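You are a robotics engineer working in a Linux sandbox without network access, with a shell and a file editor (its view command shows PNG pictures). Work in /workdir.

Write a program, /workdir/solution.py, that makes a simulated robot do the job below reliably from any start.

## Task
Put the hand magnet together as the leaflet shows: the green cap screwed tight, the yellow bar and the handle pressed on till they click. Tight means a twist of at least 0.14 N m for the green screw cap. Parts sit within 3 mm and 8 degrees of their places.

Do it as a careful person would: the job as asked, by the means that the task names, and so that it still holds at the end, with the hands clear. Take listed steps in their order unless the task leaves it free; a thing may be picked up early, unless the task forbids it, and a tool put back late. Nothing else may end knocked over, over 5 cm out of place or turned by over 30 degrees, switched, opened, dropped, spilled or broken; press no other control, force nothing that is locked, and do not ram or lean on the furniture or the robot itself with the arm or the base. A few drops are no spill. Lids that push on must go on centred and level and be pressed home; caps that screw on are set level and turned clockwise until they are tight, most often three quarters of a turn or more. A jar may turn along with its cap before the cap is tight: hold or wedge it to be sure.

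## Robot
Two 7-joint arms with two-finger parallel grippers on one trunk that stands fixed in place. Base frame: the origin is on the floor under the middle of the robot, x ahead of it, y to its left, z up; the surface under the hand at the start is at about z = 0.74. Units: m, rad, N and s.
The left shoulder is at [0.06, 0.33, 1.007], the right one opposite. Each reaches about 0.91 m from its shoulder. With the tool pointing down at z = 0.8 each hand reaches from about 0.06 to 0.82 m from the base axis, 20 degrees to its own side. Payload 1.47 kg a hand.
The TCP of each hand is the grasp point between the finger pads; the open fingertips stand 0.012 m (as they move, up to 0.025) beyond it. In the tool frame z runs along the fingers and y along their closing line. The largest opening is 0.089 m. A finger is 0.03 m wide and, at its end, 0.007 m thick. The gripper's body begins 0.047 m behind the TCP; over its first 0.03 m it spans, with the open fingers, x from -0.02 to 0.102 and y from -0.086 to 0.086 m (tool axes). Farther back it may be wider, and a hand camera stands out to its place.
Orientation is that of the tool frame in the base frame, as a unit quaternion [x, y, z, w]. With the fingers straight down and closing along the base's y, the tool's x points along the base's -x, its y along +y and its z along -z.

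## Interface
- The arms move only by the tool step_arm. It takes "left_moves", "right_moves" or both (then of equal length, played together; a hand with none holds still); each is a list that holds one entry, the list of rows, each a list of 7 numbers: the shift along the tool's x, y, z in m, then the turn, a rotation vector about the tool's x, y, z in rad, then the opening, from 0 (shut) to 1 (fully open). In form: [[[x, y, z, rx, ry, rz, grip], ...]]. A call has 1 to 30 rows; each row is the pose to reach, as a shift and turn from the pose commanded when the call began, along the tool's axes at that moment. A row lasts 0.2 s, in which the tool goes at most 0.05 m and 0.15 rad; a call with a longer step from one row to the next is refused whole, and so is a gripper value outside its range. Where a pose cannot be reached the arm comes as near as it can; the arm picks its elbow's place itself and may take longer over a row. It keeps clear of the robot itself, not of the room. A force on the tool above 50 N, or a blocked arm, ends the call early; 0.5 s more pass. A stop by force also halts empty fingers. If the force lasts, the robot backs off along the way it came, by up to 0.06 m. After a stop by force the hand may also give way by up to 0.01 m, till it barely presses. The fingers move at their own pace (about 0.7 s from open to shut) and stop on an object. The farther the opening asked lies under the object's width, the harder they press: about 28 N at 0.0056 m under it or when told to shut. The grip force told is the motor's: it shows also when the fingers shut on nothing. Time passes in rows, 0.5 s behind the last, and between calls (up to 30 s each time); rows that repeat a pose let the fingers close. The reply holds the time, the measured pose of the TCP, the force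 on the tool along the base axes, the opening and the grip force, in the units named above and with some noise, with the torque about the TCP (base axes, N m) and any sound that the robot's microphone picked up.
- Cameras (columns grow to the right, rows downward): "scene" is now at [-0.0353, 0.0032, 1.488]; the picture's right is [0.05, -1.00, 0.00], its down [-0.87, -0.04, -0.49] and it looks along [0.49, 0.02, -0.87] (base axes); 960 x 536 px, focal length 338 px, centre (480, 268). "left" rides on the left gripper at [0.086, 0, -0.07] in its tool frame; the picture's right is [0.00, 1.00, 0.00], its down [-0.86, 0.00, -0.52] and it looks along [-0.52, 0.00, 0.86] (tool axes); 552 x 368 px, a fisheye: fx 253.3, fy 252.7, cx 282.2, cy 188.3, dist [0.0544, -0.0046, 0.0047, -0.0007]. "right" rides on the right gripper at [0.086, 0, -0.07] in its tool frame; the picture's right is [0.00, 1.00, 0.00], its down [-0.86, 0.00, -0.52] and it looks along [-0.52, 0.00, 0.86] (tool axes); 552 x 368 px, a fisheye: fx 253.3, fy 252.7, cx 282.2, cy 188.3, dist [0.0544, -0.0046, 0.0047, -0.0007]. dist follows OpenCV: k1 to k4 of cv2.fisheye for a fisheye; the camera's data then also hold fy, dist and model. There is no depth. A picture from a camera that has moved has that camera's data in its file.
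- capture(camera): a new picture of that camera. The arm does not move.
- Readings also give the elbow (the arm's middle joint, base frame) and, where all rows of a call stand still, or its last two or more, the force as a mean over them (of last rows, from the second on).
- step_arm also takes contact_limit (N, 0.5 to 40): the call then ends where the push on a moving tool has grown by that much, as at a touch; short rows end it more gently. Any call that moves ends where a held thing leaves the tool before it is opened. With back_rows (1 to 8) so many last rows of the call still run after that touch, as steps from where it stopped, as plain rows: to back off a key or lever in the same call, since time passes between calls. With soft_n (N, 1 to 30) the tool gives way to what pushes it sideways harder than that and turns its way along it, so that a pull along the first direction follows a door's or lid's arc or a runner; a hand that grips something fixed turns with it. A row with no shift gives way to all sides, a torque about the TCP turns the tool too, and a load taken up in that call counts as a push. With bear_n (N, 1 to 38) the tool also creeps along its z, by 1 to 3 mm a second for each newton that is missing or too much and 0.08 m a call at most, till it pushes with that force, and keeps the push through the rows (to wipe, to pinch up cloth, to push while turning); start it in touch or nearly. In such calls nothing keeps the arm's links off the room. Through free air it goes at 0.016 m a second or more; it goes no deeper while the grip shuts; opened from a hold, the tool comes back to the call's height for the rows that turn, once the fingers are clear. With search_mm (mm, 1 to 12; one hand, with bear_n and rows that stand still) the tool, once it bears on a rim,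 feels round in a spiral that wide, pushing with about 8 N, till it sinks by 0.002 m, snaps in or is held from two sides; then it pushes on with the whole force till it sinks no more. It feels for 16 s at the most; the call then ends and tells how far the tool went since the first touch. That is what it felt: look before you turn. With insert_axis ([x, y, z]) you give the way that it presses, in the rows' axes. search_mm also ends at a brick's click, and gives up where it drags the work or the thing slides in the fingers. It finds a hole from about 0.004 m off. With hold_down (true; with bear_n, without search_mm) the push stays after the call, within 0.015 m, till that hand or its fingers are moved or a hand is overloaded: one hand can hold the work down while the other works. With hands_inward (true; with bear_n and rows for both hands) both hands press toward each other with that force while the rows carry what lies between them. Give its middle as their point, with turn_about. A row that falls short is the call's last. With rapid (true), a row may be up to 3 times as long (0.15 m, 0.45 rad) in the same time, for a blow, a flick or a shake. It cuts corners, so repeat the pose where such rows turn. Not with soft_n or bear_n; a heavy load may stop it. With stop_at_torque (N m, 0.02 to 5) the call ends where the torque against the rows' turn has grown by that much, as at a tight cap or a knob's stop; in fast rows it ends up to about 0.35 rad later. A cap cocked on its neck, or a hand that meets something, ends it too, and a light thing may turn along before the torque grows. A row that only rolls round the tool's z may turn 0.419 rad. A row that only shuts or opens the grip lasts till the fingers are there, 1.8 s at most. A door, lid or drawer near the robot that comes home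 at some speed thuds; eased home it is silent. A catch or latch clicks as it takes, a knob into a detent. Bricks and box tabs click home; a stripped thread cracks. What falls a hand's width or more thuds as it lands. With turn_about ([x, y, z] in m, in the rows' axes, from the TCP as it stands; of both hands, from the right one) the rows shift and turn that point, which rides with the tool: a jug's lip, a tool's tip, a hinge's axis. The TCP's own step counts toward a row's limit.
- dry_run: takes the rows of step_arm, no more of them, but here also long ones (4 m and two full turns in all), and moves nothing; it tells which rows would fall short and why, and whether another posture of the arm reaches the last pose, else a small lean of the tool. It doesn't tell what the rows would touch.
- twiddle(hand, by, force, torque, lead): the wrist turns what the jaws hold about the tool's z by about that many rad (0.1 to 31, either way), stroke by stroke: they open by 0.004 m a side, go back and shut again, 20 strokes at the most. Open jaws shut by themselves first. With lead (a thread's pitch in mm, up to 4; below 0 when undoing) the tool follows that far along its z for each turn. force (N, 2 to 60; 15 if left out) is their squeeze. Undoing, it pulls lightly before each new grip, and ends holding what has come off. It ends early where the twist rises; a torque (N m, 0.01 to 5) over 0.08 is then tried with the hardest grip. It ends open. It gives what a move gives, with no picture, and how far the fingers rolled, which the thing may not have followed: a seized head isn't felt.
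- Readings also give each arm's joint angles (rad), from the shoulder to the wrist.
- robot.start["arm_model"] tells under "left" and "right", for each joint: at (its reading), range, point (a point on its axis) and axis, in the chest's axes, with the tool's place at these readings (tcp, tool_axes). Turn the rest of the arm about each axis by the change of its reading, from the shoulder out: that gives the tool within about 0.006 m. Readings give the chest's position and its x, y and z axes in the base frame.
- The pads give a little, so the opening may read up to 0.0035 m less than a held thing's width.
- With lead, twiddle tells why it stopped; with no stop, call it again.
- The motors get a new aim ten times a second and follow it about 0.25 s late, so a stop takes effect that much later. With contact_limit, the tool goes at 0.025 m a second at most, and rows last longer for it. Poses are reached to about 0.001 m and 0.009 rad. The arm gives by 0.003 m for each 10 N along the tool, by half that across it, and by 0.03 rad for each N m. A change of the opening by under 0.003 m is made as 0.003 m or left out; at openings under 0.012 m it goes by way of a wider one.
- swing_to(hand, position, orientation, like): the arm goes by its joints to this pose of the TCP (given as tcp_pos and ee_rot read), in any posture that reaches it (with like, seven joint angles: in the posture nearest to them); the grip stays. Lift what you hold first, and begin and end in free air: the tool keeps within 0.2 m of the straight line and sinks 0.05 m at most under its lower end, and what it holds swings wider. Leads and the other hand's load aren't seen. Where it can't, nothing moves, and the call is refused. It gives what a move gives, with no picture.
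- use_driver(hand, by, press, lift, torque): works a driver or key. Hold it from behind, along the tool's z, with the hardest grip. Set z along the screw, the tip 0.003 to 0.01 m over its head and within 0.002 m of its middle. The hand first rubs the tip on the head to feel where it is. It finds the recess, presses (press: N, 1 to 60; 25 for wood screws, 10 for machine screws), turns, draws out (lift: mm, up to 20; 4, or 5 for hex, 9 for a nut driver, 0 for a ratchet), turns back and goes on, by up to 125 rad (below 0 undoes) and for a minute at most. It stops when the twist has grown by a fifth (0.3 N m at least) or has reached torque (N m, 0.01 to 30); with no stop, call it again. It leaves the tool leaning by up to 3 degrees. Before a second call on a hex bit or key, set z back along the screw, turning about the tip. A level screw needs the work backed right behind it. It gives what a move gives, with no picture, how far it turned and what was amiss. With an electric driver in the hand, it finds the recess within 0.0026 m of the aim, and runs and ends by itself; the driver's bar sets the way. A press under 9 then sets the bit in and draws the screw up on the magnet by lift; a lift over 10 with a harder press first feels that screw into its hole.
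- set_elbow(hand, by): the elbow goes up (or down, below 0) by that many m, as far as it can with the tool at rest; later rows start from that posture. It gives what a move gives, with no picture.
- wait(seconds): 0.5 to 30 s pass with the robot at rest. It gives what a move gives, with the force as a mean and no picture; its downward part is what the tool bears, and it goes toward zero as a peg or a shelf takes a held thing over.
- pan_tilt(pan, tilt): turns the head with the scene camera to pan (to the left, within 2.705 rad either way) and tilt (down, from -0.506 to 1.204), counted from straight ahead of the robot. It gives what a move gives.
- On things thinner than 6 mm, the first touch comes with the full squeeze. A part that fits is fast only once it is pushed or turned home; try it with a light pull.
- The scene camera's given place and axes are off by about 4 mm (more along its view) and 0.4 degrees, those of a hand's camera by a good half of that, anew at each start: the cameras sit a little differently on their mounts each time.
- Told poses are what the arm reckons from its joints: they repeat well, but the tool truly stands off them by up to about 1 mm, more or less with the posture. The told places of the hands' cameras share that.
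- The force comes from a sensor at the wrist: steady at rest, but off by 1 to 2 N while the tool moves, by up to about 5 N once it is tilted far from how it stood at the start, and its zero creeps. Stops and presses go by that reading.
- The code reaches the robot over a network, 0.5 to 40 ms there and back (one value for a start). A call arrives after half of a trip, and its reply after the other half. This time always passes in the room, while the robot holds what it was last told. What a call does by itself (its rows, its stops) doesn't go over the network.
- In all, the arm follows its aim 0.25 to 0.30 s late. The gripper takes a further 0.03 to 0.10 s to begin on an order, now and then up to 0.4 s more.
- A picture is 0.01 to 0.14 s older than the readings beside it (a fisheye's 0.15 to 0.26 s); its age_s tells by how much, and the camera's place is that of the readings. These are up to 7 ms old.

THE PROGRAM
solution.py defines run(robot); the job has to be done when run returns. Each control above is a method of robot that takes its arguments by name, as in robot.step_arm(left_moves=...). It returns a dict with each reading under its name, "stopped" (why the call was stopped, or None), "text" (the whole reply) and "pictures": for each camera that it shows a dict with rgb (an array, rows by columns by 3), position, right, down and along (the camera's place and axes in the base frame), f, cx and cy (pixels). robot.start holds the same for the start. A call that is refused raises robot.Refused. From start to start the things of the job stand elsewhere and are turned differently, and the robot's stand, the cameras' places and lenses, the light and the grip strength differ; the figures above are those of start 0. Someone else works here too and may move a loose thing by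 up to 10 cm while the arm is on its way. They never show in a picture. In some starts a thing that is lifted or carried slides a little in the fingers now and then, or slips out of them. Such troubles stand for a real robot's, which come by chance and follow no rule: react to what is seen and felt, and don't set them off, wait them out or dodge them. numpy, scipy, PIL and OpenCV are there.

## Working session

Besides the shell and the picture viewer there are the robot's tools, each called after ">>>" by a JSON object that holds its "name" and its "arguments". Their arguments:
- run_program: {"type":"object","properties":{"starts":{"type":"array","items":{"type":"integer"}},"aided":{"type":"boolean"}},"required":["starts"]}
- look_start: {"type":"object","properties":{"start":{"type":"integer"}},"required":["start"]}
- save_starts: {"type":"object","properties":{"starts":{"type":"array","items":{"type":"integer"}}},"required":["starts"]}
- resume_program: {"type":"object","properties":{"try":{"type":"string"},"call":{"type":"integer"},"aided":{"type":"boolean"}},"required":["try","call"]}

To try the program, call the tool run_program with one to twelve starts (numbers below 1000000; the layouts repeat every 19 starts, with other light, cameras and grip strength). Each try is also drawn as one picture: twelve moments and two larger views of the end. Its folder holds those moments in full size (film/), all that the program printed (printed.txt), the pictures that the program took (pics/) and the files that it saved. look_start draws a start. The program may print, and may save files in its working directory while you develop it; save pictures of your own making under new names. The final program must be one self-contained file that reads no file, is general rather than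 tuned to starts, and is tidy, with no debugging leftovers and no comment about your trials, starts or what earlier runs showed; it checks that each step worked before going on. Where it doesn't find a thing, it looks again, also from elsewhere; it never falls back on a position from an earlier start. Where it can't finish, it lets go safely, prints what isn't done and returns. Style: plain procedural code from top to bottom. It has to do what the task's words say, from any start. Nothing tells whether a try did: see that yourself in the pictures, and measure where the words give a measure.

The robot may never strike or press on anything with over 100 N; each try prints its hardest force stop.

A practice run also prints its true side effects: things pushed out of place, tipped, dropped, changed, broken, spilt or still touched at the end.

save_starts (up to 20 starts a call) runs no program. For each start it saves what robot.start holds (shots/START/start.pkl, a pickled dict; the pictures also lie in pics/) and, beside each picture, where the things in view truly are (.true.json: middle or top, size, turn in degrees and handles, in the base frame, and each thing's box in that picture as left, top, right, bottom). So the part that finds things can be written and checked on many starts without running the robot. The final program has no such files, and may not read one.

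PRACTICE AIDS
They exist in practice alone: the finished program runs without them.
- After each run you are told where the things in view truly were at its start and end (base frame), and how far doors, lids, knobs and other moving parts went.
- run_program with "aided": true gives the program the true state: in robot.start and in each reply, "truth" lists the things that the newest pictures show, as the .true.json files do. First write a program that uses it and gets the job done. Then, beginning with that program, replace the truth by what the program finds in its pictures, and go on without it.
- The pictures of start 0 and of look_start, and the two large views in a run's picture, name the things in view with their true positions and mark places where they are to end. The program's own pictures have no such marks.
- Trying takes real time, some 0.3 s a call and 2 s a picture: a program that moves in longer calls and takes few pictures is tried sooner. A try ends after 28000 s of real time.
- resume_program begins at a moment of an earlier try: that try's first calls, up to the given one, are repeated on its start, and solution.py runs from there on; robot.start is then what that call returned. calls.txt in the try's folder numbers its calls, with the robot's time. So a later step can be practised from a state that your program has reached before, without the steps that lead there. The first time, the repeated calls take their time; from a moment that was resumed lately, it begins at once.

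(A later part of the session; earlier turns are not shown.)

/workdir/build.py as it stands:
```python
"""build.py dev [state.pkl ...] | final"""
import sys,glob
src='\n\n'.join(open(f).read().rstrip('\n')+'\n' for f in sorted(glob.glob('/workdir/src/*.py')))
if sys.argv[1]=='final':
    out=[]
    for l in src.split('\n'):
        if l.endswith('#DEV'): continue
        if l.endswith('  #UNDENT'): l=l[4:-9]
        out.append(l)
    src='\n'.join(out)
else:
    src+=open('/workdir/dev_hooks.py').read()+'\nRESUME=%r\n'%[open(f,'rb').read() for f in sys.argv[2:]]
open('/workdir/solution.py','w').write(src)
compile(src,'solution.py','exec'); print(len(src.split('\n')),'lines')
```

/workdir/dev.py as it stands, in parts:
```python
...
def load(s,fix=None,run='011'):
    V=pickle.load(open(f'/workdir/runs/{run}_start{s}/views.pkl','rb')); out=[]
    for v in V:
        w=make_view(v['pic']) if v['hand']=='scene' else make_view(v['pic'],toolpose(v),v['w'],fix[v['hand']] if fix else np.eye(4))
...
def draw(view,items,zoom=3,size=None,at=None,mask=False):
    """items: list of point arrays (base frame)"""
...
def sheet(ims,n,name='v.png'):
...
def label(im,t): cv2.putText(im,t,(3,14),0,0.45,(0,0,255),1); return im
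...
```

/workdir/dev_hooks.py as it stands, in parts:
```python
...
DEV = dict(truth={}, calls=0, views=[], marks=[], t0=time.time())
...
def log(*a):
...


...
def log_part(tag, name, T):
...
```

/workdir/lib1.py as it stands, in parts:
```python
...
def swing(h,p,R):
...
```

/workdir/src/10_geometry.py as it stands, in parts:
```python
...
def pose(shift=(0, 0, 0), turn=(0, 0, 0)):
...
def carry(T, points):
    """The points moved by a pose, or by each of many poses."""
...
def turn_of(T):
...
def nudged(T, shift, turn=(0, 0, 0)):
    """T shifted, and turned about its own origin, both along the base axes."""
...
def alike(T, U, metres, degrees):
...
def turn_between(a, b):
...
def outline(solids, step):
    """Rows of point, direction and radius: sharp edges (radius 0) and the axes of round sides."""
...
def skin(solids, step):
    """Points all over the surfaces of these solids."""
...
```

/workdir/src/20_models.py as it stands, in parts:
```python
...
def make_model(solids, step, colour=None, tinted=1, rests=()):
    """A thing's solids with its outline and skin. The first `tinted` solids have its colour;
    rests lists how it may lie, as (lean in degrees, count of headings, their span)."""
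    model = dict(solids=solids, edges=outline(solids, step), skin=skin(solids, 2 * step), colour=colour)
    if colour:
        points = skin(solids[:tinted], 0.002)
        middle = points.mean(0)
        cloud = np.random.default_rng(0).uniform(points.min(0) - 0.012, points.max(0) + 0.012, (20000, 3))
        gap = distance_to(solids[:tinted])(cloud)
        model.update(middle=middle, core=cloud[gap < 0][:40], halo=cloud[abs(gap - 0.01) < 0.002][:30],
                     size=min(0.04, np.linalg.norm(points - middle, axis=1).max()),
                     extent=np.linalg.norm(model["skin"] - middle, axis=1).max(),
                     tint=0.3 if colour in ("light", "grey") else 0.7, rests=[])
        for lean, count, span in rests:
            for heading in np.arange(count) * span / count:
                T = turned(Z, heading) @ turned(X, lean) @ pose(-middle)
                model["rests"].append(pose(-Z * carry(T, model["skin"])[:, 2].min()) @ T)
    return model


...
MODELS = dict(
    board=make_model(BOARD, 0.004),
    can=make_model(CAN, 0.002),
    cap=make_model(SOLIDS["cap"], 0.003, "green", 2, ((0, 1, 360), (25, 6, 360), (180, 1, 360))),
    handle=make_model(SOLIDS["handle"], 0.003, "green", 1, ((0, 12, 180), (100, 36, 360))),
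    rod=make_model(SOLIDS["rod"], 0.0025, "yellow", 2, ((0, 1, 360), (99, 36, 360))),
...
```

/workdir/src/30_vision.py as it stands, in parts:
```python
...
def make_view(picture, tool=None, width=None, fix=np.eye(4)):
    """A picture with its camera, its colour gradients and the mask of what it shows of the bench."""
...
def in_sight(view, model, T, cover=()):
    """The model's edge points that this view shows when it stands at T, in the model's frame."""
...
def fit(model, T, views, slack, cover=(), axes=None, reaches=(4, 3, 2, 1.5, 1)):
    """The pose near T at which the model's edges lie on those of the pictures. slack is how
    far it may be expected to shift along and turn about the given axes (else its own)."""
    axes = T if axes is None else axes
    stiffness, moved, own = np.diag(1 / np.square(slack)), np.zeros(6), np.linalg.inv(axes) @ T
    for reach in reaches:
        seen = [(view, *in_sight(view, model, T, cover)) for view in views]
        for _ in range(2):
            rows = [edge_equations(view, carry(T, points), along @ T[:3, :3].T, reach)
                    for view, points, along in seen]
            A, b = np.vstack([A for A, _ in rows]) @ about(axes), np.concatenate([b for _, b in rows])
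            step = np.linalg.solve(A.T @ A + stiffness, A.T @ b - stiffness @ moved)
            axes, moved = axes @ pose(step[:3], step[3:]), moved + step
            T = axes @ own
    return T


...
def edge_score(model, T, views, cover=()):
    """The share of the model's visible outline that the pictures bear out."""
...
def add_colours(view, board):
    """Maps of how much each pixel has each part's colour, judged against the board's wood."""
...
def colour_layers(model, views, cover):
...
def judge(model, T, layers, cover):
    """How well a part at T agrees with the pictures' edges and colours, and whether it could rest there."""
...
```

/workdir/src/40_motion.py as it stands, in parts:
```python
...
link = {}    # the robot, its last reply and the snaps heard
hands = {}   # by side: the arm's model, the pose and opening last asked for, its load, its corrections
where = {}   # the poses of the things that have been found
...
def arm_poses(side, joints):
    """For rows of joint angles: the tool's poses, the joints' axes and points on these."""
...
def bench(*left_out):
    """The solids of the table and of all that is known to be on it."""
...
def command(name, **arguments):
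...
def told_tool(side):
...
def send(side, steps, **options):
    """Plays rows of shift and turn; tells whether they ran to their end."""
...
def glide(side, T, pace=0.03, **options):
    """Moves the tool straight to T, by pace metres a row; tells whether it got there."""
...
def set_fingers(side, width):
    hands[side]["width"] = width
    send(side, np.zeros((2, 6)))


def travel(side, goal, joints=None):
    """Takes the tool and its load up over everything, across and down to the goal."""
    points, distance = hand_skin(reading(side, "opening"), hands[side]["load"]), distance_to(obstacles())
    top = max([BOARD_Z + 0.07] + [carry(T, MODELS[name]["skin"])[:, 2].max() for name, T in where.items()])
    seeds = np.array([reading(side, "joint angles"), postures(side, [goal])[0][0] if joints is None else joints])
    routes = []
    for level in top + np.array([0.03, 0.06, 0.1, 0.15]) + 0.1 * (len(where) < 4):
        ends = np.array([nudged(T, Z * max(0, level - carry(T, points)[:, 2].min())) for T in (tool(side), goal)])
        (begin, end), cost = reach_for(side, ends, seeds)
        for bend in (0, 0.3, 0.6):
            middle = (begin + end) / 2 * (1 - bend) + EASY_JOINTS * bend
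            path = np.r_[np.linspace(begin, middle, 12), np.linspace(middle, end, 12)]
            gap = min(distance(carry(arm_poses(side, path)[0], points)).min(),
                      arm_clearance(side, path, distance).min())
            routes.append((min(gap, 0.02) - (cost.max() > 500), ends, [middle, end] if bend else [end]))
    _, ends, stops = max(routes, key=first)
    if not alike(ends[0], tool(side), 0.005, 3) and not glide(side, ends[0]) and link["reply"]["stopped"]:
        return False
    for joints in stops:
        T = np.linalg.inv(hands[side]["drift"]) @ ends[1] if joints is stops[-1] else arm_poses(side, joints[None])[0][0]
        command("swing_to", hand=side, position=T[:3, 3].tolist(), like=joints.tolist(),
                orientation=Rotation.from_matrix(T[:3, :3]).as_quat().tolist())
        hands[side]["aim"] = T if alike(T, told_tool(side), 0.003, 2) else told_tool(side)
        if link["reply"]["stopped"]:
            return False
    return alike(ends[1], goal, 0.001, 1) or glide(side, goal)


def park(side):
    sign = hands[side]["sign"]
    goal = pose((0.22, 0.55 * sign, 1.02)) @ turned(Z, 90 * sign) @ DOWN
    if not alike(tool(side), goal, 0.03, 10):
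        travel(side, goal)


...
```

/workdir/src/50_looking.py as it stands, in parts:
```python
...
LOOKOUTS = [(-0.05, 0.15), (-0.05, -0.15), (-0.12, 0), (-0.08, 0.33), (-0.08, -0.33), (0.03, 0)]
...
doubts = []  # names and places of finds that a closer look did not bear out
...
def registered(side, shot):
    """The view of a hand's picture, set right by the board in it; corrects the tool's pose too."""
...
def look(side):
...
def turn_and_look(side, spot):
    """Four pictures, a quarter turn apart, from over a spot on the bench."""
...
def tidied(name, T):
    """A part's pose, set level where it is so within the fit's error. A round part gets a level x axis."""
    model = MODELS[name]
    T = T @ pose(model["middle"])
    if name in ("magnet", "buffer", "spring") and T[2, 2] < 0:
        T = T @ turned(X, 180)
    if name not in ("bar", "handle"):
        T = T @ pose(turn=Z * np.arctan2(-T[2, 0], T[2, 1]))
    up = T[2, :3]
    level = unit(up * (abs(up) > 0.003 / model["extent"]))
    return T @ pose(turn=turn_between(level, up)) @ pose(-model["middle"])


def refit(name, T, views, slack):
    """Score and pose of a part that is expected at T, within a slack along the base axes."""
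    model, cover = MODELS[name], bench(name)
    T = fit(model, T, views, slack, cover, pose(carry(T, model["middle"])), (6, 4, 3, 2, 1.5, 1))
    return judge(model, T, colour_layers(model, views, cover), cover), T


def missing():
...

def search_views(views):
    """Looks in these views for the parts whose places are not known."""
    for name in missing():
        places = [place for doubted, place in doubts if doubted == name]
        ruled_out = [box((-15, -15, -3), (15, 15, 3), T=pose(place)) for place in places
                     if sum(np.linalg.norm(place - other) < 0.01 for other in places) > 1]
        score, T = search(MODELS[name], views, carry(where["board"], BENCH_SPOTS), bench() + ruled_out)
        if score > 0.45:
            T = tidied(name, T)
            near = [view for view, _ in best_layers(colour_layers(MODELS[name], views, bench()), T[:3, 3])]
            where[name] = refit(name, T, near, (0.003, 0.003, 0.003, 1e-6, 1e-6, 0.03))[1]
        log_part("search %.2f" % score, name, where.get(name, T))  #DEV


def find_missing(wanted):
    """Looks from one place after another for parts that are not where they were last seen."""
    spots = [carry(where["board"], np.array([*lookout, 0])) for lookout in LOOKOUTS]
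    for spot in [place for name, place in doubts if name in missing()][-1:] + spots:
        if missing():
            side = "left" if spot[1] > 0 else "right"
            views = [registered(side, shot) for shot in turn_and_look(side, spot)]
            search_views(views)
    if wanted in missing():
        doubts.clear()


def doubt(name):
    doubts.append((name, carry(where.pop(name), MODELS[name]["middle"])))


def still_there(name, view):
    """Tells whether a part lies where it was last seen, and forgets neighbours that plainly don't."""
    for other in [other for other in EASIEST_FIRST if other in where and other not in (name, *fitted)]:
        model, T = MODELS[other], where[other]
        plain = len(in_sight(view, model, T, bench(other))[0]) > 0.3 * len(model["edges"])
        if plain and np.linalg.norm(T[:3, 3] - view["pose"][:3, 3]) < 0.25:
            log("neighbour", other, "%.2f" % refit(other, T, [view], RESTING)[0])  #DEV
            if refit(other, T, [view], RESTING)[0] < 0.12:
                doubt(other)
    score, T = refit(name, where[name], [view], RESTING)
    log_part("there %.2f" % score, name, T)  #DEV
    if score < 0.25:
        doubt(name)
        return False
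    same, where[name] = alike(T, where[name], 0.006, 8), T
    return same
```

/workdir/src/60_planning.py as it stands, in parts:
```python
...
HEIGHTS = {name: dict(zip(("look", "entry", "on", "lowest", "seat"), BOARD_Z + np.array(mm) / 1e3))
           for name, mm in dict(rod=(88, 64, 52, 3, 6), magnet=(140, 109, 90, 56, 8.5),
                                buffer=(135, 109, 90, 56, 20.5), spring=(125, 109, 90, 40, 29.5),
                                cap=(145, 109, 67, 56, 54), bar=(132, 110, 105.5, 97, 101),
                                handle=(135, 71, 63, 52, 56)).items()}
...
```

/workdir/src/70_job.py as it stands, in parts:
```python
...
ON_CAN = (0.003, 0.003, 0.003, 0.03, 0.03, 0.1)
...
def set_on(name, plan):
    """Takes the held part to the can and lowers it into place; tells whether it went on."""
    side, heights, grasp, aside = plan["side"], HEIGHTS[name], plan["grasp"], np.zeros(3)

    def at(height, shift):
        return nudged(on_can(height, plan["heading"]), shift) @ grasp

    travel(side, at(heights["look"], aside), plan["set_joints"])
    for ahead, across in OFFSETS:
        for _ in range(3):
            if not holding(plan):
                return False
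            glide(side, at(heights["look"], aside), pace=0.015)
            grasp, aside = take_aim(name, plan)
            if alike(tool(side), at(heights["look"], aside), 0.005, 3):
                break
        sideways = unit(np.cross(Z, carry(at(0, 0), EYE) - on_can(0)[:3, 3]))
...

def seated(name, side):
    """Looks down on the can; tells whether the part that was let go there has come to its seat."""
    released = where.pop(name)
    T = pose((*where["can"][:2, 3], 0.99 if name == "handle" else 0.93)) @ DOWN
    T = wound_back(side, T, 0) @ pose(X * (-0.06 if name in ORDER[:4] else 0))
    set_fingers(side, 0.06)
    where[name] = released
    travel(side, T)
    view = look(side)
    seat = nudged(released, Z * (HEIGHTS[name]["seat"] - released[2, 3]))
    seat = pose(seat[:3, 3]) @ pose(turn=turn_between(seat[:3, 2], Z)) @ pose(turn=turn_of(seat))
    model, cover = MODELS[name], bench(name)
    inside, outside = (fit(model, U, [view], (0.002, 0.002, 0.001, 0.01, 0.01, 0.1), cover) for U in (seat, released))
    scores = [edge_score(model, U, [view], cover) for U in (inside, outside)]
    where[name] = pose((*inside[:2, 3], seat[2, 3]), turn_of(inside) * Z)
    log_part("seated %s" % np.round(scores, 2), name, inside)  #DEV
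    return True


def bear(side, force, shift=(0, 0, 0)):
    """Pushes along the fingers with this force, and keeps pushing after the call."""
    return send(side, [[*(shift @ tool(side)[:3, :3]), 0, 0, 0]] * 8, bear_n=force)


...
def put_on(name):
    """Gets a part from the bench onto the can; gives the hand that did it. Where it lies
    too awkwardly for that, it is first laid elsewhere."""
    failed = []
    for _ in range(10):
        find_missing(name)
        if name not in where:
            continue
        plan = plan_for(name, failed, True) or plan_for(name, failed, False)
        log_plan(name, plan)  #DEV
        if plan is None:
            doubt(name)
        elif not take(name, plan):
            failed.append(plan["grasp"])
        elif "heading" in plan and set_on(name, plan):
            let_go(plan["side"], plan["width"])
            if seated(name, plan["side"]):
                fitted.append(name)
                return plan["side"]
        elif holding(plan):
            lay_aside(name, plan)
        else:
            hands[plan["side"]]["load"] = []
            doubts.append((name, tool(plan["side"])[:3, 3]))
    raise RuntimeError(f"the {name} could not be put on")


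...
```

```bash
cd /workdir && grep -v "^  view \|^    #" runs/013_start0/log.txt | cut -c1-200 | sed -n '45,200p'; tail -32 runs/013_start0/log.txt | head -8 | cut -c1-200
cat > vw.py <<'E'
# vw.py RUN_startS idx [idx...] [z=zoom] -> v.png overlays of logged views
from dev import *
def getviews(run):
    V=pickle.load(open(f'/workdir/runs/{run}/views.pkl','rb'))
    for v in V:
        p=v['shot'][0]; v['shot']=(dict(p,rgb=cv2.imdecode(p['rgb'],1)),*v['shot'][1:])
    return V
def mk(v):
    w=make_view(*v['shot'],v['fix']); w['pose']=v['pose']; where.clear(); where.update(v['where']); add_colours(w,where['board']); return w
if __name__=='__main__':
    V=getviews(sys.argv[1]); ims=[]; crop=[int(a[2:]) for a in sys.argv if a.startswith('c=')]
    for i in [int(a) for a in sys.argv[2:] if '=' not in a]:
        v=V[i]; w=mk(v); items=[carry(T,in_sight(w,MODELS[n],T,bench(n))[0]) for tag,n,T in v['marks']]
        if crop: im=draw(w,items,zoom=520/crop[0],size=crop[0],at=None if sum(map(len,items)) else v['shot'][1][:3,3])
        else: im=draw(w,items+[carry(where['board'],in_sight(w,MODELS['board'],where['board'],bench('board')[1:])[0])],zoom=1.4)
        ims.append(label(im,'%d '%i+' '.join(t+' '+n for t,n,_ in v['marks'])))
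    sheet(ims,min(len(ims),3 if crop else 2))
E
python vw.py 013_start0 20 21 22 23
```

```text
held magnet [439.7  80.2 894.8] tilt 0.2 yaw -45.0 ERR [-0.3  0.2 -0.2] true tilt 0 yaw -88.0
goal 0.57 rod [440.4  81.2 807. ] tilt 0.0 yaw -15.3 ERR [-0.6  1.2 -0. ] true tilt 0 yaw 129.0
thread magnet 0.0 0.0 foot 0.8271 low 0.8140
seated [0.48 0.8 ] magnet [440.2  81.1 764.2] tilt 0.1 yaw -45.0 ERR [0.2 1.1 0.2] true tilt 0 yaw -92.0
===== buffer after call 119 real 181s
PLAN buffer left merit 14.1 pick lean 0 place lean 0 cam up -0.00 heading 225 open 0.044 depth 3.4 aside -0.0 hold 0.005 low 0.814 [ 0.11 -0.37 -0.1   2.88 -0.06  0.63  0.04] [ 0.56  0.01  0.02  2.2  
neighbour spring 0.65
there 0.66 buffer [342.4 322.8 754. ] tilt 0.0 yaw -106.4 ERR [-0.6 -0.2  1. ] true tilt 0 yaw -99.0
neighbour spring 0.66
there 0.02 buffer [342.9 322.8 754.2] tilt 0.1 yaw -110.4 ERR [-0.1 -0.2  1.2] true tilt 0 yaw -99.0
search 0.90 buffer [342.5 323.  752.6] tilt 0.0 yaw 52.8 ERR [-0.5 -0.  -0.4] true tilt 0 yaw -99.0
PLAN buffer left merit 13.5 pick lean 0 place lean 0 cam up -0.00 heading 390 open 0.044 depth 2.0 aside -0.0 hold 0.005 low 0.812 [ 0.11 -0.37 -0.1   2.89 -0.06  0.63 -0.06] [ 0.56  0.01  0.02  2.19 
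neighbour spring 0.69
there 0.79 buffer [341.7 322.7 752.9] tilt 0.0 yaw 53.4 ERR [-1.3 -0.3 -0.1] true tilt 0 yaw -99.0
neighbour spring 0.66
there 0.16 buffer [342.  322.8 753.5] tilt 0.1 yaw 51.7 ERR [-1.  -0.2  0.5] true tilt 0 yaw -99.0
search 0.15 buffer [ 490.3 -196.4  745. ] tilt 23.5 yaw -0.9 ERR [ 147.3 -519.4   -8. ] true tilt 0 yaw -99.0
search 0.16 buffer [ 448.  -196.1  765.2] tilt 51.5 yaw 143.6 ERR [ 105.  -519.1   12.2] true tilt 0 yaw -99.0
search 0.19 buffer [ 427.8 -200.4  761.1] tilt 98.4 yaw -179.8 ERR [  84.8 -523.4    8.1] true tilt 0 yaw -99.0
search 0.30 buffer [523.2  35.  765. ] tilt 90.1 yaw 152.4 ERR [ 180.2 -288.    12. ] true tilt 0 yaw -99.0
search 0.40 buffer [ 429.3 -200.5  766.9] tilt 87.6 yaw 101.0 ERR [  86.3 -523.5   13.9] true tilt 0 yaw -99.0
search 0.36 buffer [533.8  89.4 749.8] tilt 43.1 yaw 109.7 ERR [ 190.8 -233.6   -3.2] true tilt 0 yaw -99.0
search 0.58 buffer [211.4 358.7 745.2] tilt 37.4 yaw -90.7 ERR [-131.6   35.7   -7.8] true tilt 0 yaw -99.0
PLAN buffer left merit 12.5 pick lean 7 place lean 30 cam up 0.50 heading 315 open 0.044 depth 4.0 aside 0.0 hold 0.005 low 0.822 [-0.84 -0.48  0.32  2.97 -2.73 -0.56 -0.9 ] [ 0.35  0.19 -0.01  2.02  
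Traceback (most recent call last):
  File "solution.py", line 1217, in run
    assemble()
    ~~~~~~~~^^
  File "solution.py", line 1205, in assemble
    side = put_on(name)
  File "solution.py", line 1176, in put_on
    elif not take(name, plan):
             ~~~~^^^^^^^^^^^^
  File "solution.py", line 984, in take
    if not (travel(side, backed_off(where[name] @ plan["grasp"])[0], plan["joints"]) and still_there(name, look(side))):
            ~~~~~~^^^^^^^^^^^^^^^^^^^^^^^^^^^^^^^^^^^^^^^^^^^^^^^^^^^^^^^^^^^^^^^^^^
  File "solution.py", line 636, in travel
    command("swing_to", hand=side, position=T[:3, 3].tolist(), like=joints.tolist(),
    ~~~~~~~^^^^^^^^^^^^^^^^^^^^^^^^^^^^^^^^^^^^^^^^^^^^^^^^^^^^^^^^^^^^^^^^^^^^^^^^^
  File "solution.py", line 571, in command
    link["reply"] = getattr(link["robot"], name)(**arguments)
                    ~~~~~~~~~~~~~~~~~~~~~~~~~~~~^^^^^^^^^^^^^
Refused: it found no way there; nothing moved

END real 352s ['rod', 'magnet']
PLAN buffer left merit 12.5 pick lean 7 place lean 30 cam up 0.50 heading 315 open 0.044 depth 4.0 aside 0.0 hold 0.005 low 0.822 [-0.84 -0.48  0.32  2.97 -2.73 -0.56 -0.9 ] [ 0.35  0.19 -0.01  2.02  
    #251 423s step_arm left  [438.6  81.2 929.5] F [0.0, -0.5, -0.5] T [0.06, -0.01, 0.01] w 0.0437 0.1   
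    #252 425s swing_to left  [ 575.   262.1 1110.1] F [0.2, -0.4, -0.6] T [0.03, -0.05, 0.05] w 0.0437 0.1   [ 0.  -0.4  0.1  2.4 -1.   0.3 -1.1]
Traceback (most recent call last):
  File "solution.py", line 1217, in run
    assemble()
    ~~~~~~~~^^
  File "solution.py", line 1205, in assemble
```

View /workdir/v.png

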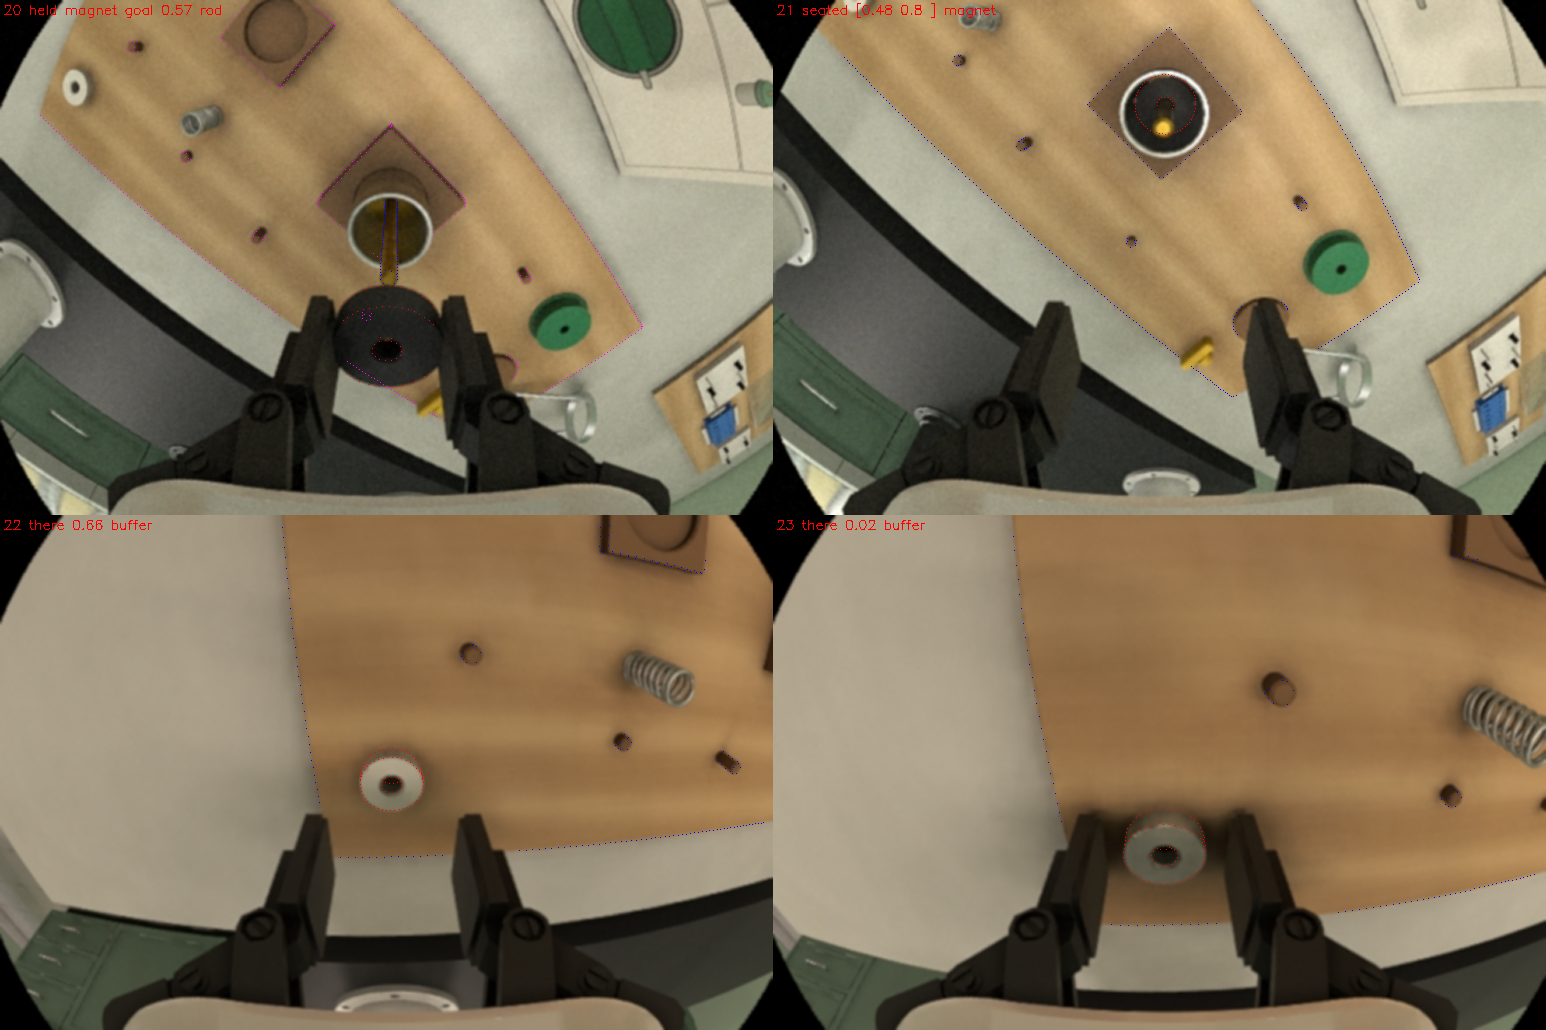

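```bash
cd /workdir && python - <<'E'
def sub(p,old,new,cnt=1):
    s=open(p).read(); assert s.count(old)>=1,(p,old); open(p,'w').write(s.replace(old,new))
def between(p,a,b,new):
    s=open(p).read(); i=s.index(a); j=s.index(b,i) if b else len(s); open(p,'w').write(s[:i]+new+s[j:])
V,M,L,J,P,Mo='src/30_vision.py','src/20_models.py','src/50_looking.py','src/70_job.py','src/60_planning.py','src/40_motion.py'
sub(M,'''    model = dict(solids=solids, edges=outline(solids, step), skin=skin(solids, 2 * step), colour=colour)
''','''    model = dict(solids=solids, edges=outline(solids, step), skin=skin(solids, 2 * step), colour=colour,
                 round=all(solid["ring"] >= 0 and solid["frame"][2, 2] > 0.999 for solid in solids))
''')
sub(V,'''np.linalg.inv(axes) @ T
    for reach''','''np.linalg.inv(axes) @ T
    stiffness[3:, 3:] += 1e8 * model["round"] * np.outer(own[:3, 2], own[:3, 2])
    for reach''')
sub(L,'''    if name not in ("bar", "handle"):
''','''    if model["round"]:
''')
sub(L,'''    return judge(model, T, colour_layers(model, views, cover), cover), T
''','''    return edge_score(model, T, views, cover), T
''')
sub(L,'''def search_views(views):''','''def search_views(views, leniency=0.0):''')
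sub(L,'''        if score > 0.45:''','''        if score > (0.6 if name in ("cap", "magnet", "buffer") else 0.45) - leniency:''')
between(L,'def find_missing','def doubt','''def find_missing():
    """Looks from one place after another for parts that are not where they were last seen."""
    spots = [carry(where["board"], np.array([*lookout, 0])) for lookout in LOOKOUTS]
    spots = [place for name, place in doubts if name in missing()][-1:] + spots
    for leniency in (0, 0.15):
        for spot in spots:
            if not missing():
                return
            side = "left" if spot[1] > 0 else "right"
            search_views([registered(side, shot) for shot in turn_and_look(side, spot)], leniency)
        doubts.clear()
    if missing():
        raise RuntimeError(f"the {missing()[0]} is nowhere to be seen")


''')
sub(L,'< 0.12:','< 0.2:')
sub(L,'if score < 0.25:','if score < 0.3:')
sub(J,'''        find_missing(name)
        if name not in where:
            continue
''','''        find_missing()
''')
between(J,'def seated','def bear','''def seated(name, side):
    """Tells whether the part that was just let go over the can has come to its seat."""
    view, released = look(side), where[name]
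    seat = nudged(released, Z * (HEIGHTS[name]["seat"] - released[2, 3]), turn_between(released[:3, 2], Z))
    high, hanging = refit(name, released, [view], ON_CAN)
    low, sitting = refit(name, seat, [view], ON_CAN)
    log_part("hanging %.2f" % high, name, hanging)  #DEV
    log_part("sitting %.2f" % low, name, sitting)  #DEV
    where[name] = seat if name in ("magnet", "buffer", "spring") else pose((*sitting[:2, 3], seat[2, 3]), turn_of(sitting) * Z)
    return True


''')
between(Mo,'''    for joints in stops:''','def park','''    for joints in stops:
        T = np.linalg.inv(hands[side]["drift"]) @ ends[1] if joints is stops[-1] else arm_poses(side, joints[None])[0][0]
        if not swing(side, T, joints):
            return False
    return alike(ends[1], goal, 0.001, 1) or glide(side, goal)


''')
sub(Mo,'''def travel(''','''def swing(side, T, joints):
    """Takes the arm by its joints to T, uncorrected; tells whether it got there."""
    try:
        command("swing_to", hand=side, position=T[:3, 3].tolist(), like=joints.tolist(),
                orientation=Rotation.from_matrix(T[:3, :3]).as_quat().tolist())
    except link["robot"].Refused:
        log("REFUSED swing", side, T[:3, 3], joints)  #DEV
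        return False
    hands[side]["aim"] = T if alike(T, told_tool(side), 0.002, 1.5) else told_tool(side)
    return not link["reply"]["stopped"]


def travel(''')
sub(Mo,'''    hands[side]["width"] = width
    send(side, np.zeros((2, 6)))''','''    if width != hands[side]["width"]:
        hands[side]["width"] = width
        send(side, np.zeros((2, 6)))''')
sub(J,'''    travel(side, at(heights["look"], aside), plan["set_joints"])
''','''    if not travel(side, at(heights["look"], aside), plan["set_joints"]):
        return False
''')
E
ls runs/013_start0/*.pkl; python build.py dev runs/013_start0/state_buffer.pkl; sed -n 118,120p runs/013_start0/calls.txt
```

```text
runs/013_start0/state_buffer.pkl
runs/013_start0/state_magnet.pkl
runs/013_start0/state_rod.pkl
runs/013_start0/views.pkl
1320 lines
118 202.0 s wait
119 202.0 s capture
120 206.9 s swing_to
```

>>> {"name": "resume_program", "arguments": {"try": "013_start0", "call": 119, "aided": true}}

```text
start 0: the program ran to its end; ended at 590 s after 234 calls; force stops 0; side effects: none; picture: runs/014_start0/film.png
truly, at the start (base frame, m): brass pull rod middle [0.381, -0.059, 0.801], turned 48.0 degrees; ring magnet middle [0.27, 0.191, 0.746], turned -127.0 degrees; buffer ring middle [0.343, 0.323, 0.753], turned -99.0 degrees; return spring middle [0.397, 0.21, 0.765], turned -88.0 degrees; green screw cap middle [0.467, -0.111, 0.757], turned 12.0 degrees; yellow release bar middle [0.313, -0.111, 0.757], turned -170.0 degrees; bow handle middle [0.382, -0.213, 0.764], turned -139.0 degrees; magnet can middle [0.44, 0.08, 0.782], turned -90.0 degrees; magnet work board middle [0.41, 0.08, 0.754], turned -90.0 degrees; bright steel tab middle [0.575, -0.381, 0.764],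 turned -90.0 degrees; black plastic sleeve middle [0.575, -0.417, 0.761], turned -90.0 degrees; black plastic sleeve middle [0.625, -0.399, 0.761], turned -90.0 degrees; rusty reject tab middle [0.575, -0.453, 0.764], turned -90.0 degrees; bright steel tab middle [0.625, -0.435, 0.764], turned -90.0 degrees; hand magnet leaflet middle [0.712, 0.159, 0.873], turned -100.0 degrees
truly, at the end (base frame, m): green screw cap middle [0.442, 0.081, 0.811], turned 13.0 degrees; yellow release bar middle [0.442, 0.081, 0.86], turned 90.0 degrees; bow handle middle [0.442, 0.081, 0.862], turned 90.0 degrees; bright steel tab middle [0.575, -0.489, 0.764], turned -90.0 degrees; rusty reject tab middle [0.575, -0.453, 0.764], turned -90.0 degrees; blue pack middle [0.58, -0.62, 0.755], turned -90.0 degrees
```

```bash
cd /workdir; ls; wc -l src/*; grep -v "^  view \|^    #" runs/014_start0/log.txt | cut -c1-220 | head -200
```

```text
build.py
dev.py
dev_hooks.py
fix.pkl
geo.py
layouts.py
layouts2.py
lib0.py
lib1.py
m0.png
m1.png
m2.png
main0.py
main_collect.py
mont.py
o1.txt
o2.txt
ortho.py
pics
poses.pkl
runs
shape.py
shots
show.py
solution.py
src
start0
t1.py
t10.py
t11.py
t12.py
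t13.py
t14.py
t15.py
t16.py
t2.py
t3.py
t4.py
t5.py
t6.py
t7.py
t8.py
t9.py
v.png
vw.py
where0.pkl
where1.pkl
where13.pkl
where2.pkl
where3.pkl
where4.pkl
where5.pkl
where6.pkl
where7.pkl
where8.pkl
where9.pkl
  144 src/10_geometry.py
   83 src/20_models.py
  262 src/30_vision.py
  177 src/40_motion.py
  146 src/50_looking.py
  155 src/60_planning.py
  259 src/70_job.py
 1226 total
===== buffer after call 119 real 156s
PLAN buffer left merit 14.1 pick lean 0 place lean 0 cam up -0.00 heading 225 open 0.044 depth 3.4 aside -0.0 hold 0.005 low 0.814 [ 0.11 -0.37 -0.1   2.88 -0.06  0.63  0.04] [ 0.56  0.01  0.02  2.2  -0.    0.93  0.06]
neighbour spring 0.65
there 0.67 buffer [342.4 322.7 754. ] tilt 0.0 yaw -107.0 ERR [-0.6 -0.3  1. ] true tilt 0 yaw -99.0
neighbour spring 0.68
there 0.64 buffer [342.7 322.8 754.1] tilt 0.0 yaw -107.0 ERR [-0.3 -0.2  1.1] true tilt 0 yaw -99.0
in hand buffer [0.45 0.49] [-0.5  0.1 -0.3][0.  0.3 0. ] [-1.   0.6  0.2][0.1 0.3 0. ]
held buffer [438.5  80.5 888.6] tilt 0.5 yaw -135.0 ERR [0.5 0.5 0.6] true tilt 0 yaw -127.0
goal 0.64 rod [440.4  80.6 807. ] tilt 0.0 yaw -15.3 ERR [-0.6  0.6  0. ] true tilt 0 yaw 129.0
thread buffer 0.0 0.0 foot 0.8267 low 0.8125
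hanging 0.46 buffer [460.1  67.8 849.4] tilt 5.5 yaw -135.0 ERR [ 19.1 -12.2  75.4] true tilt 0 yaw -102.0
sitting 0.39 buffer [440.4  80.1 774.7] tilt 0.5 yaw -135.0 ERR [-0.6  0.1  0.7] true tilt 0 yaw -102.0
===== spring after call 143 real 202s
PLAN spring left merit 16.1 pick lean 0 place lean 0 cam up -0.00 heading 240 open 0.031 depth 12.0 aside 0.0 hold 0.024 low 0.804 [ 0.38 -0.14 -0.04  2.63 -0.01  0.65  0.05] [ 0.56  0.01  0.02  2.2  -0.    0.93  0.58]
there 0.51 spring [396.8 210.2 766.2] tilt 0.1 yaw -136.8 ERR [-0.2  0.2  1.2] true tilt 0 yaw -88.0
there 0.49 spring [397.6 210.3 766.1] tilt 0.1 yaw -136.8 ERR [0.6 0.3 1.1] true tilt 0 yaw -88.0
in hand spring [0.45 0.55] [-0.3 -0.  -0.1][-0.  -1.3  0. ] [-2.8  0.2  3.1][-0.2 -1.8 -0. ]
held spring [435.5  79.6 887.8] tilt 1.4 yaw -120.2 ERR [-2.5  0.6 -2.2] true tilt 0 yaw -71.0
goal 0.58 rod [437.5  80.4 807. ] tilt 0.0 yaw -15.3 ERR [-2.5  0.4  0. ] true tilt 0 yaw 129.0
thread spring 0.0 0.0 foot 0.8268 low 0.8010
hanging 0.41 spring [435.1  82.9 812.6] tilt 5.3 yaw -120.3 ERR [-6.9  2.9 17.6] true tilt 0 yaw -75.0
sitting 0.62 spring [440.6  80.  794.8] tilt 1.7 yaw -120.2 ERR [-1.4  0.  -0.2] true tilt 0 yaw -75.0
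===== cap after call 167 real 245s
PLAN cap right merit 16.6 pick lean 0 place lean 0 cam up -0.00 heading 210 open 0.069 depth 7.2 aside 0.0 hold 0.009 low 0.805 [ 0.5   0.2  -0.    2.26  0.    0.68 -0.45] [ 0.77  0.34  0.06  1.75 -0.02  1.06  0.06]
there 0.76 cap [ 465.2 -110.5  757. ] tilt 0.1 yaw -140.7 ERR [-1.8  0.5  0. ] true tilt 0 yaw 12.0
there 0.72 cap [ 465.4 -110.5  757.3] tilt 0.2 yaw -140.7 ERR [-1.6  0.5  0.3] true tilt 0 yaw 12.0
in hand cap [0.63 0.64] [-0.5  0.1  0.2][-0.  -0.3 -0. ] [-0.9  0.1  0.6][-0.1 -0.8 -0. ]
held cap [440.   79.7 901.9] tilt 0.4 yaw -150.1 ERR [-1.   0.7 -0.1] true tilt 0 yaw 3.0
goal 0.34 rod [435.8  77.3 807. ] tilt 0.0 yaw -15.3 ERR [-4.2 -2.7  0. ] true tilt 0 yaw 129.0
thread cap 0.0 0.0 foot 0.8485 low 0.8050
in hand cap [0.62 0.64] [-0.5  0.1  0.2][-0.  -0.3  0. ] [-1.   0.2  0.8][ 0.  -1.1  0. ]
held cap [435.7  77.1 901.8] tilt 0.2 yaw -150.1 ERR [-0.3  0.1 -0.2] true tilt 1 yaw 3.0
goal 0.42 rod [438.3  79.8 807. ] tilt 0.0 yaw -15.3 ERR [-2.7 -0.2  0. ] true tilt 0 yaw 129.0
thread cap 0.0 0.0 foot 0.8071 low 0.8050
hanging 0.70 cap [439.3  80.1 814.8] tilt 0.8 yaw -150.1 ERR [-0.7  0.1 -0.2] true tilt 0 yaw 2.0
sitting 0.70 cap [439.3  80.1 814.8] tilt 0.8 yaw -150.1 ERR [-0.7  0.1 -0.2] true tilt 0 yaw 2.0
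to screw cap [439.7  80.2 814.8] tilt 1.6 yaw -150.2 ERR [-0.3  0.2 -0.2] true tilt 0 yaw 2.0
screwed cap [439.6  80.7 811.3] tilt 0.6 yaw -150.2 ERR [-2.4 -1.3  0.3] true tilt 0 yaw 13.0
===== bar after call 230 real 587s
PLAN bar left merit 13.3 pick lean 0 place lean 90 cam up 1.00 heading 360 open 0.057 depth 5.8 aside 0.0 hold 0.015 low 0.846 [ 0.94  0.32  0.12  2.09 -0.05  0.73  2.83] [-0.02  0.38 -0.03  2.39  1.53  1.6  -2.78]
there 0.56 bar [ 312.1 -111.4  756.8] tilt 90.0 yaw -170.2 ERR [-1.9 -1.4 -0.2] true tilt 90 yaw -170.0
there 0.62 bar [ 312.4 -111.8  757.2] tilt 90.0 yaw -170.2 ERR [-1.6 -1.8  0.2] true tilt 90 yaw -170.0
in hand bar [0.54 0.73] [0.7 0.1 0.7][ 0.   0.1 -0. ] [1.4 1.3 0.1][-0.  -0.1 -0. ]
held bar [439.   82.2 890.4] tilt 0.1 yaw -0.4 ERR [-2.  -0.8  0.4] true tilt 0 yaw 0.0
goal 0.54 rod [439.6  79.1 807. ] tilt 0.0 yaw -15.3 ERR [-2.4 -2.9  0. ] true tilt 0 yaw 129.0
thread bar 0.0 0.0 foot 0.8576 low 0.8460
in hand bar [0.52 0.72] [0.8 0.1 0.7][ 0.   0.2 -0. ] [1.5 1.5 0. ][ 0.  -0.1 -0.1]
held bar [439.5  78.8 890.6] tilt 0.1 yaw 0.1 ERR [-2.5 -1.2  0.6] true tilt 0 yaw 0.0
goal 0.53 rod [439.9  78.4 807. ] tilt 0.0 yaw -15.3 ERR [-2.1 -3.6  0. ] true tilt 0 yaw 129.0
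thread bar 0.0 0.0 foot 0.8586 low 0.8460
in hand bar [0.54 0.72] [0.7 0.1 0.7][ 0.   0.1 -0. ] [1.4 1.4 0.1][ 0.  -0.2 -0. ]
held bar [439.8  78.2 890.7] tilt 0.2 yaw 0.0 ERR [-2.2 -0.8  0.7] true tilt 0 yaw 0.0
goal 0.53 rod [439.6  78.4 807. ] tilt 0.0 yaw -15.3 ERR [-2.4 -3.6  0. ] true tilt 0 yaw 129.0
thread bar 0.0011 0.0 foot 0.8570 low 0.8460
in hand bar [0.56 0.73] [0.8 0.1 0.8][ 0.  0. -0.] [1.3 1.3 0.4][ 0.  -0.3 -0. ]
held bar [439.3  78.4 890.9] tilt 0.3 yaw 0.0 ERR [-2.7 -0.6 -0.1] true tilt 0 yaw 0.0
goal 0.54 rod [439.8  78.5 807. ] tilt 0.0 yaw -15.3 ERR [-2.2 -3.5  0. ] true tilt 0 yaw 129.0
thread bar -0.0011 0.0 foot 0.8592 low 0.8460
in hand bar [0.53 0.72] [0.9 0.1 0.8][ 0.   0.1 -0. ] [1.6 1.5 0.2][ 0.  -0.2 -0. ]
held bar [439.6  78.5 890.8] tilt 0.2 yaw 0.1 ERR [-2.4 -0.5  0.8] true tilt 0 yaw 0.0
goal 0.47 rod [439.7  78.2 807. ] tilt 0.0 yaw -15.3 ERR [-2.3 -3.8  0. ] true tilt 0 yaw 129.0
thread bar 0.0 0.0011 foot 0.8578 low 0.8460
in hand bar [0.52 0.72] [0.8 0.1 0.9][ 0.  0. -0.] [1.4 1.5 0.4][ 0.  -0.3 -0. ]
held bar [439.5  78.4 890.8] tilt 0.2 yaw 0.0 ERR [-2.5 -1.6 -0.2] true tilt 0 yaw 0.0
goal 0.50 rod [439.8  78.4 807. ] tilt 0.0 yaw -15.3 ERR [-2.2 -2.6 -0. ] true tilt 0 yaw 129.0
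thread bar 0.0 -0.0011 foot 0.8580 low 0.8460
in hand bar [0.58 0.73] [0.6 0.2 0.6][ 0.   0.1 -0. ] [1.2 1.2 0.1][ 0.  -0.2 -0. ]
held bar [440.   78.2 891.2] tilt 0.2 yaw 0.1 ERR [-2.  -0.8  0.2] true tilt 0 yaw 0.0
goal 0.56 rod [439.8  78.1 807. ] tilt 0.0 yaw -15.3 ERR [-2.2 -2.9 -0. ] true tilt 0 yaw 129.0
thread bar 0.0022 0.0 foot 0.8514 low 0.8460
hanging 0.70 bar [440.3  81.4 862.1] tilt 0.7 yaw 0.6 ERR [-2.7  0.4  1.1] true tilt 0 yaw 0.0
sitting 0.70 bar [440.3  81.3 862. ] tilt 0.8 yaw 0.7 ERR [-2.7  0.3  1. ] true tilt 0 yaw 0.0
heading bar 89.2071571051548
to turn bar [440.7  80.1 859.5] tilt 0.4 yaw -0.3 ERR [-2.3 -0.9 -1.5] true tilt 0 yaw 0.0
turned bar [440.   80.5 859. ] tilt 0.7 yaw 89.6 ERR [-2.  -1.5 -2. ] true tilt 0 yaw 90.0
heading bar 0.35279081279450963
===== handle after call 309 real 803s
PLAN handle left merit 12.8 pick lean 3 place lean 100 cam up 0.00 heading 405 open 0.033 depth 6.2 aside -0.0 hold 0.105 low 0.801 [ 0.97  0.58  0.1   1.66 -0.05  0.95 -1.34] [ 0.47 -0.23 -0.14  2.97  2.69  1.38 -1.43]
there 0.61 handle [ 380.7 -211.5  763.6] tilt 97.4 yaw -139.9 ERR [-2.3  0.5 -0.4] true tilt 97 yaw -140.0
there 0.60 handle [ 381.  -211.8  762.4] tilt 97.3 yaw -139.7 ERR [-2.   0.2 -1.6] true tilt 97 yaw -140.0
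in hand handle [0.43 0.56] [-1.5  0.4  1.3][-0.  -0.5 -0. ] [-0.7  2.   0.3][-0.3  1.2  0.1]
held handle [436.8  80.3 943. ] tilt 0.4 yaw 46.0 ERR [-2.2 -1.7  1. ] true tilt 0 yaw 45.0
goal 0.51 cap [439.9  79.1 811. ] tilt 0.0 yaw 0.0 ERR [-2.1 -1.9  0. ] true tilt 0 yaw 13.0
thread handle 0.0 0.0 foot 0.8070 low 0.8010
hanging 0.62 handle [440.1  81.1 864.1] tilt 0.1 yaw 43.6 ERR [-1.9  0.1  1.1] true tilt 0 yaw 44.0
sitting 0.62 handle [440.1  81.1 864.1] tilt 0.1 yaw 43.6 ERR [-1.9  0.1  1.1] true tilt 0 yaw 44.0
heading handle 46.30229801087535
to turn handle [440.   80.6 862.7] tilt 0.1 yaw 43.4 ERR [-2.  -0.4 -0.3] true tilt 0 yaw 44.0
turned handle [439.2  80.5 862.6] tilt 0.2 yaw 90.1 ERR [-2.8 -1.5 -0.4] true tilt 0 yaw 90.0
heading handle -0.16216653833318162
END real 926s ['rod', 'magnet', 'buffer', 'spring', 'cap', 'bar', 'handle']
```

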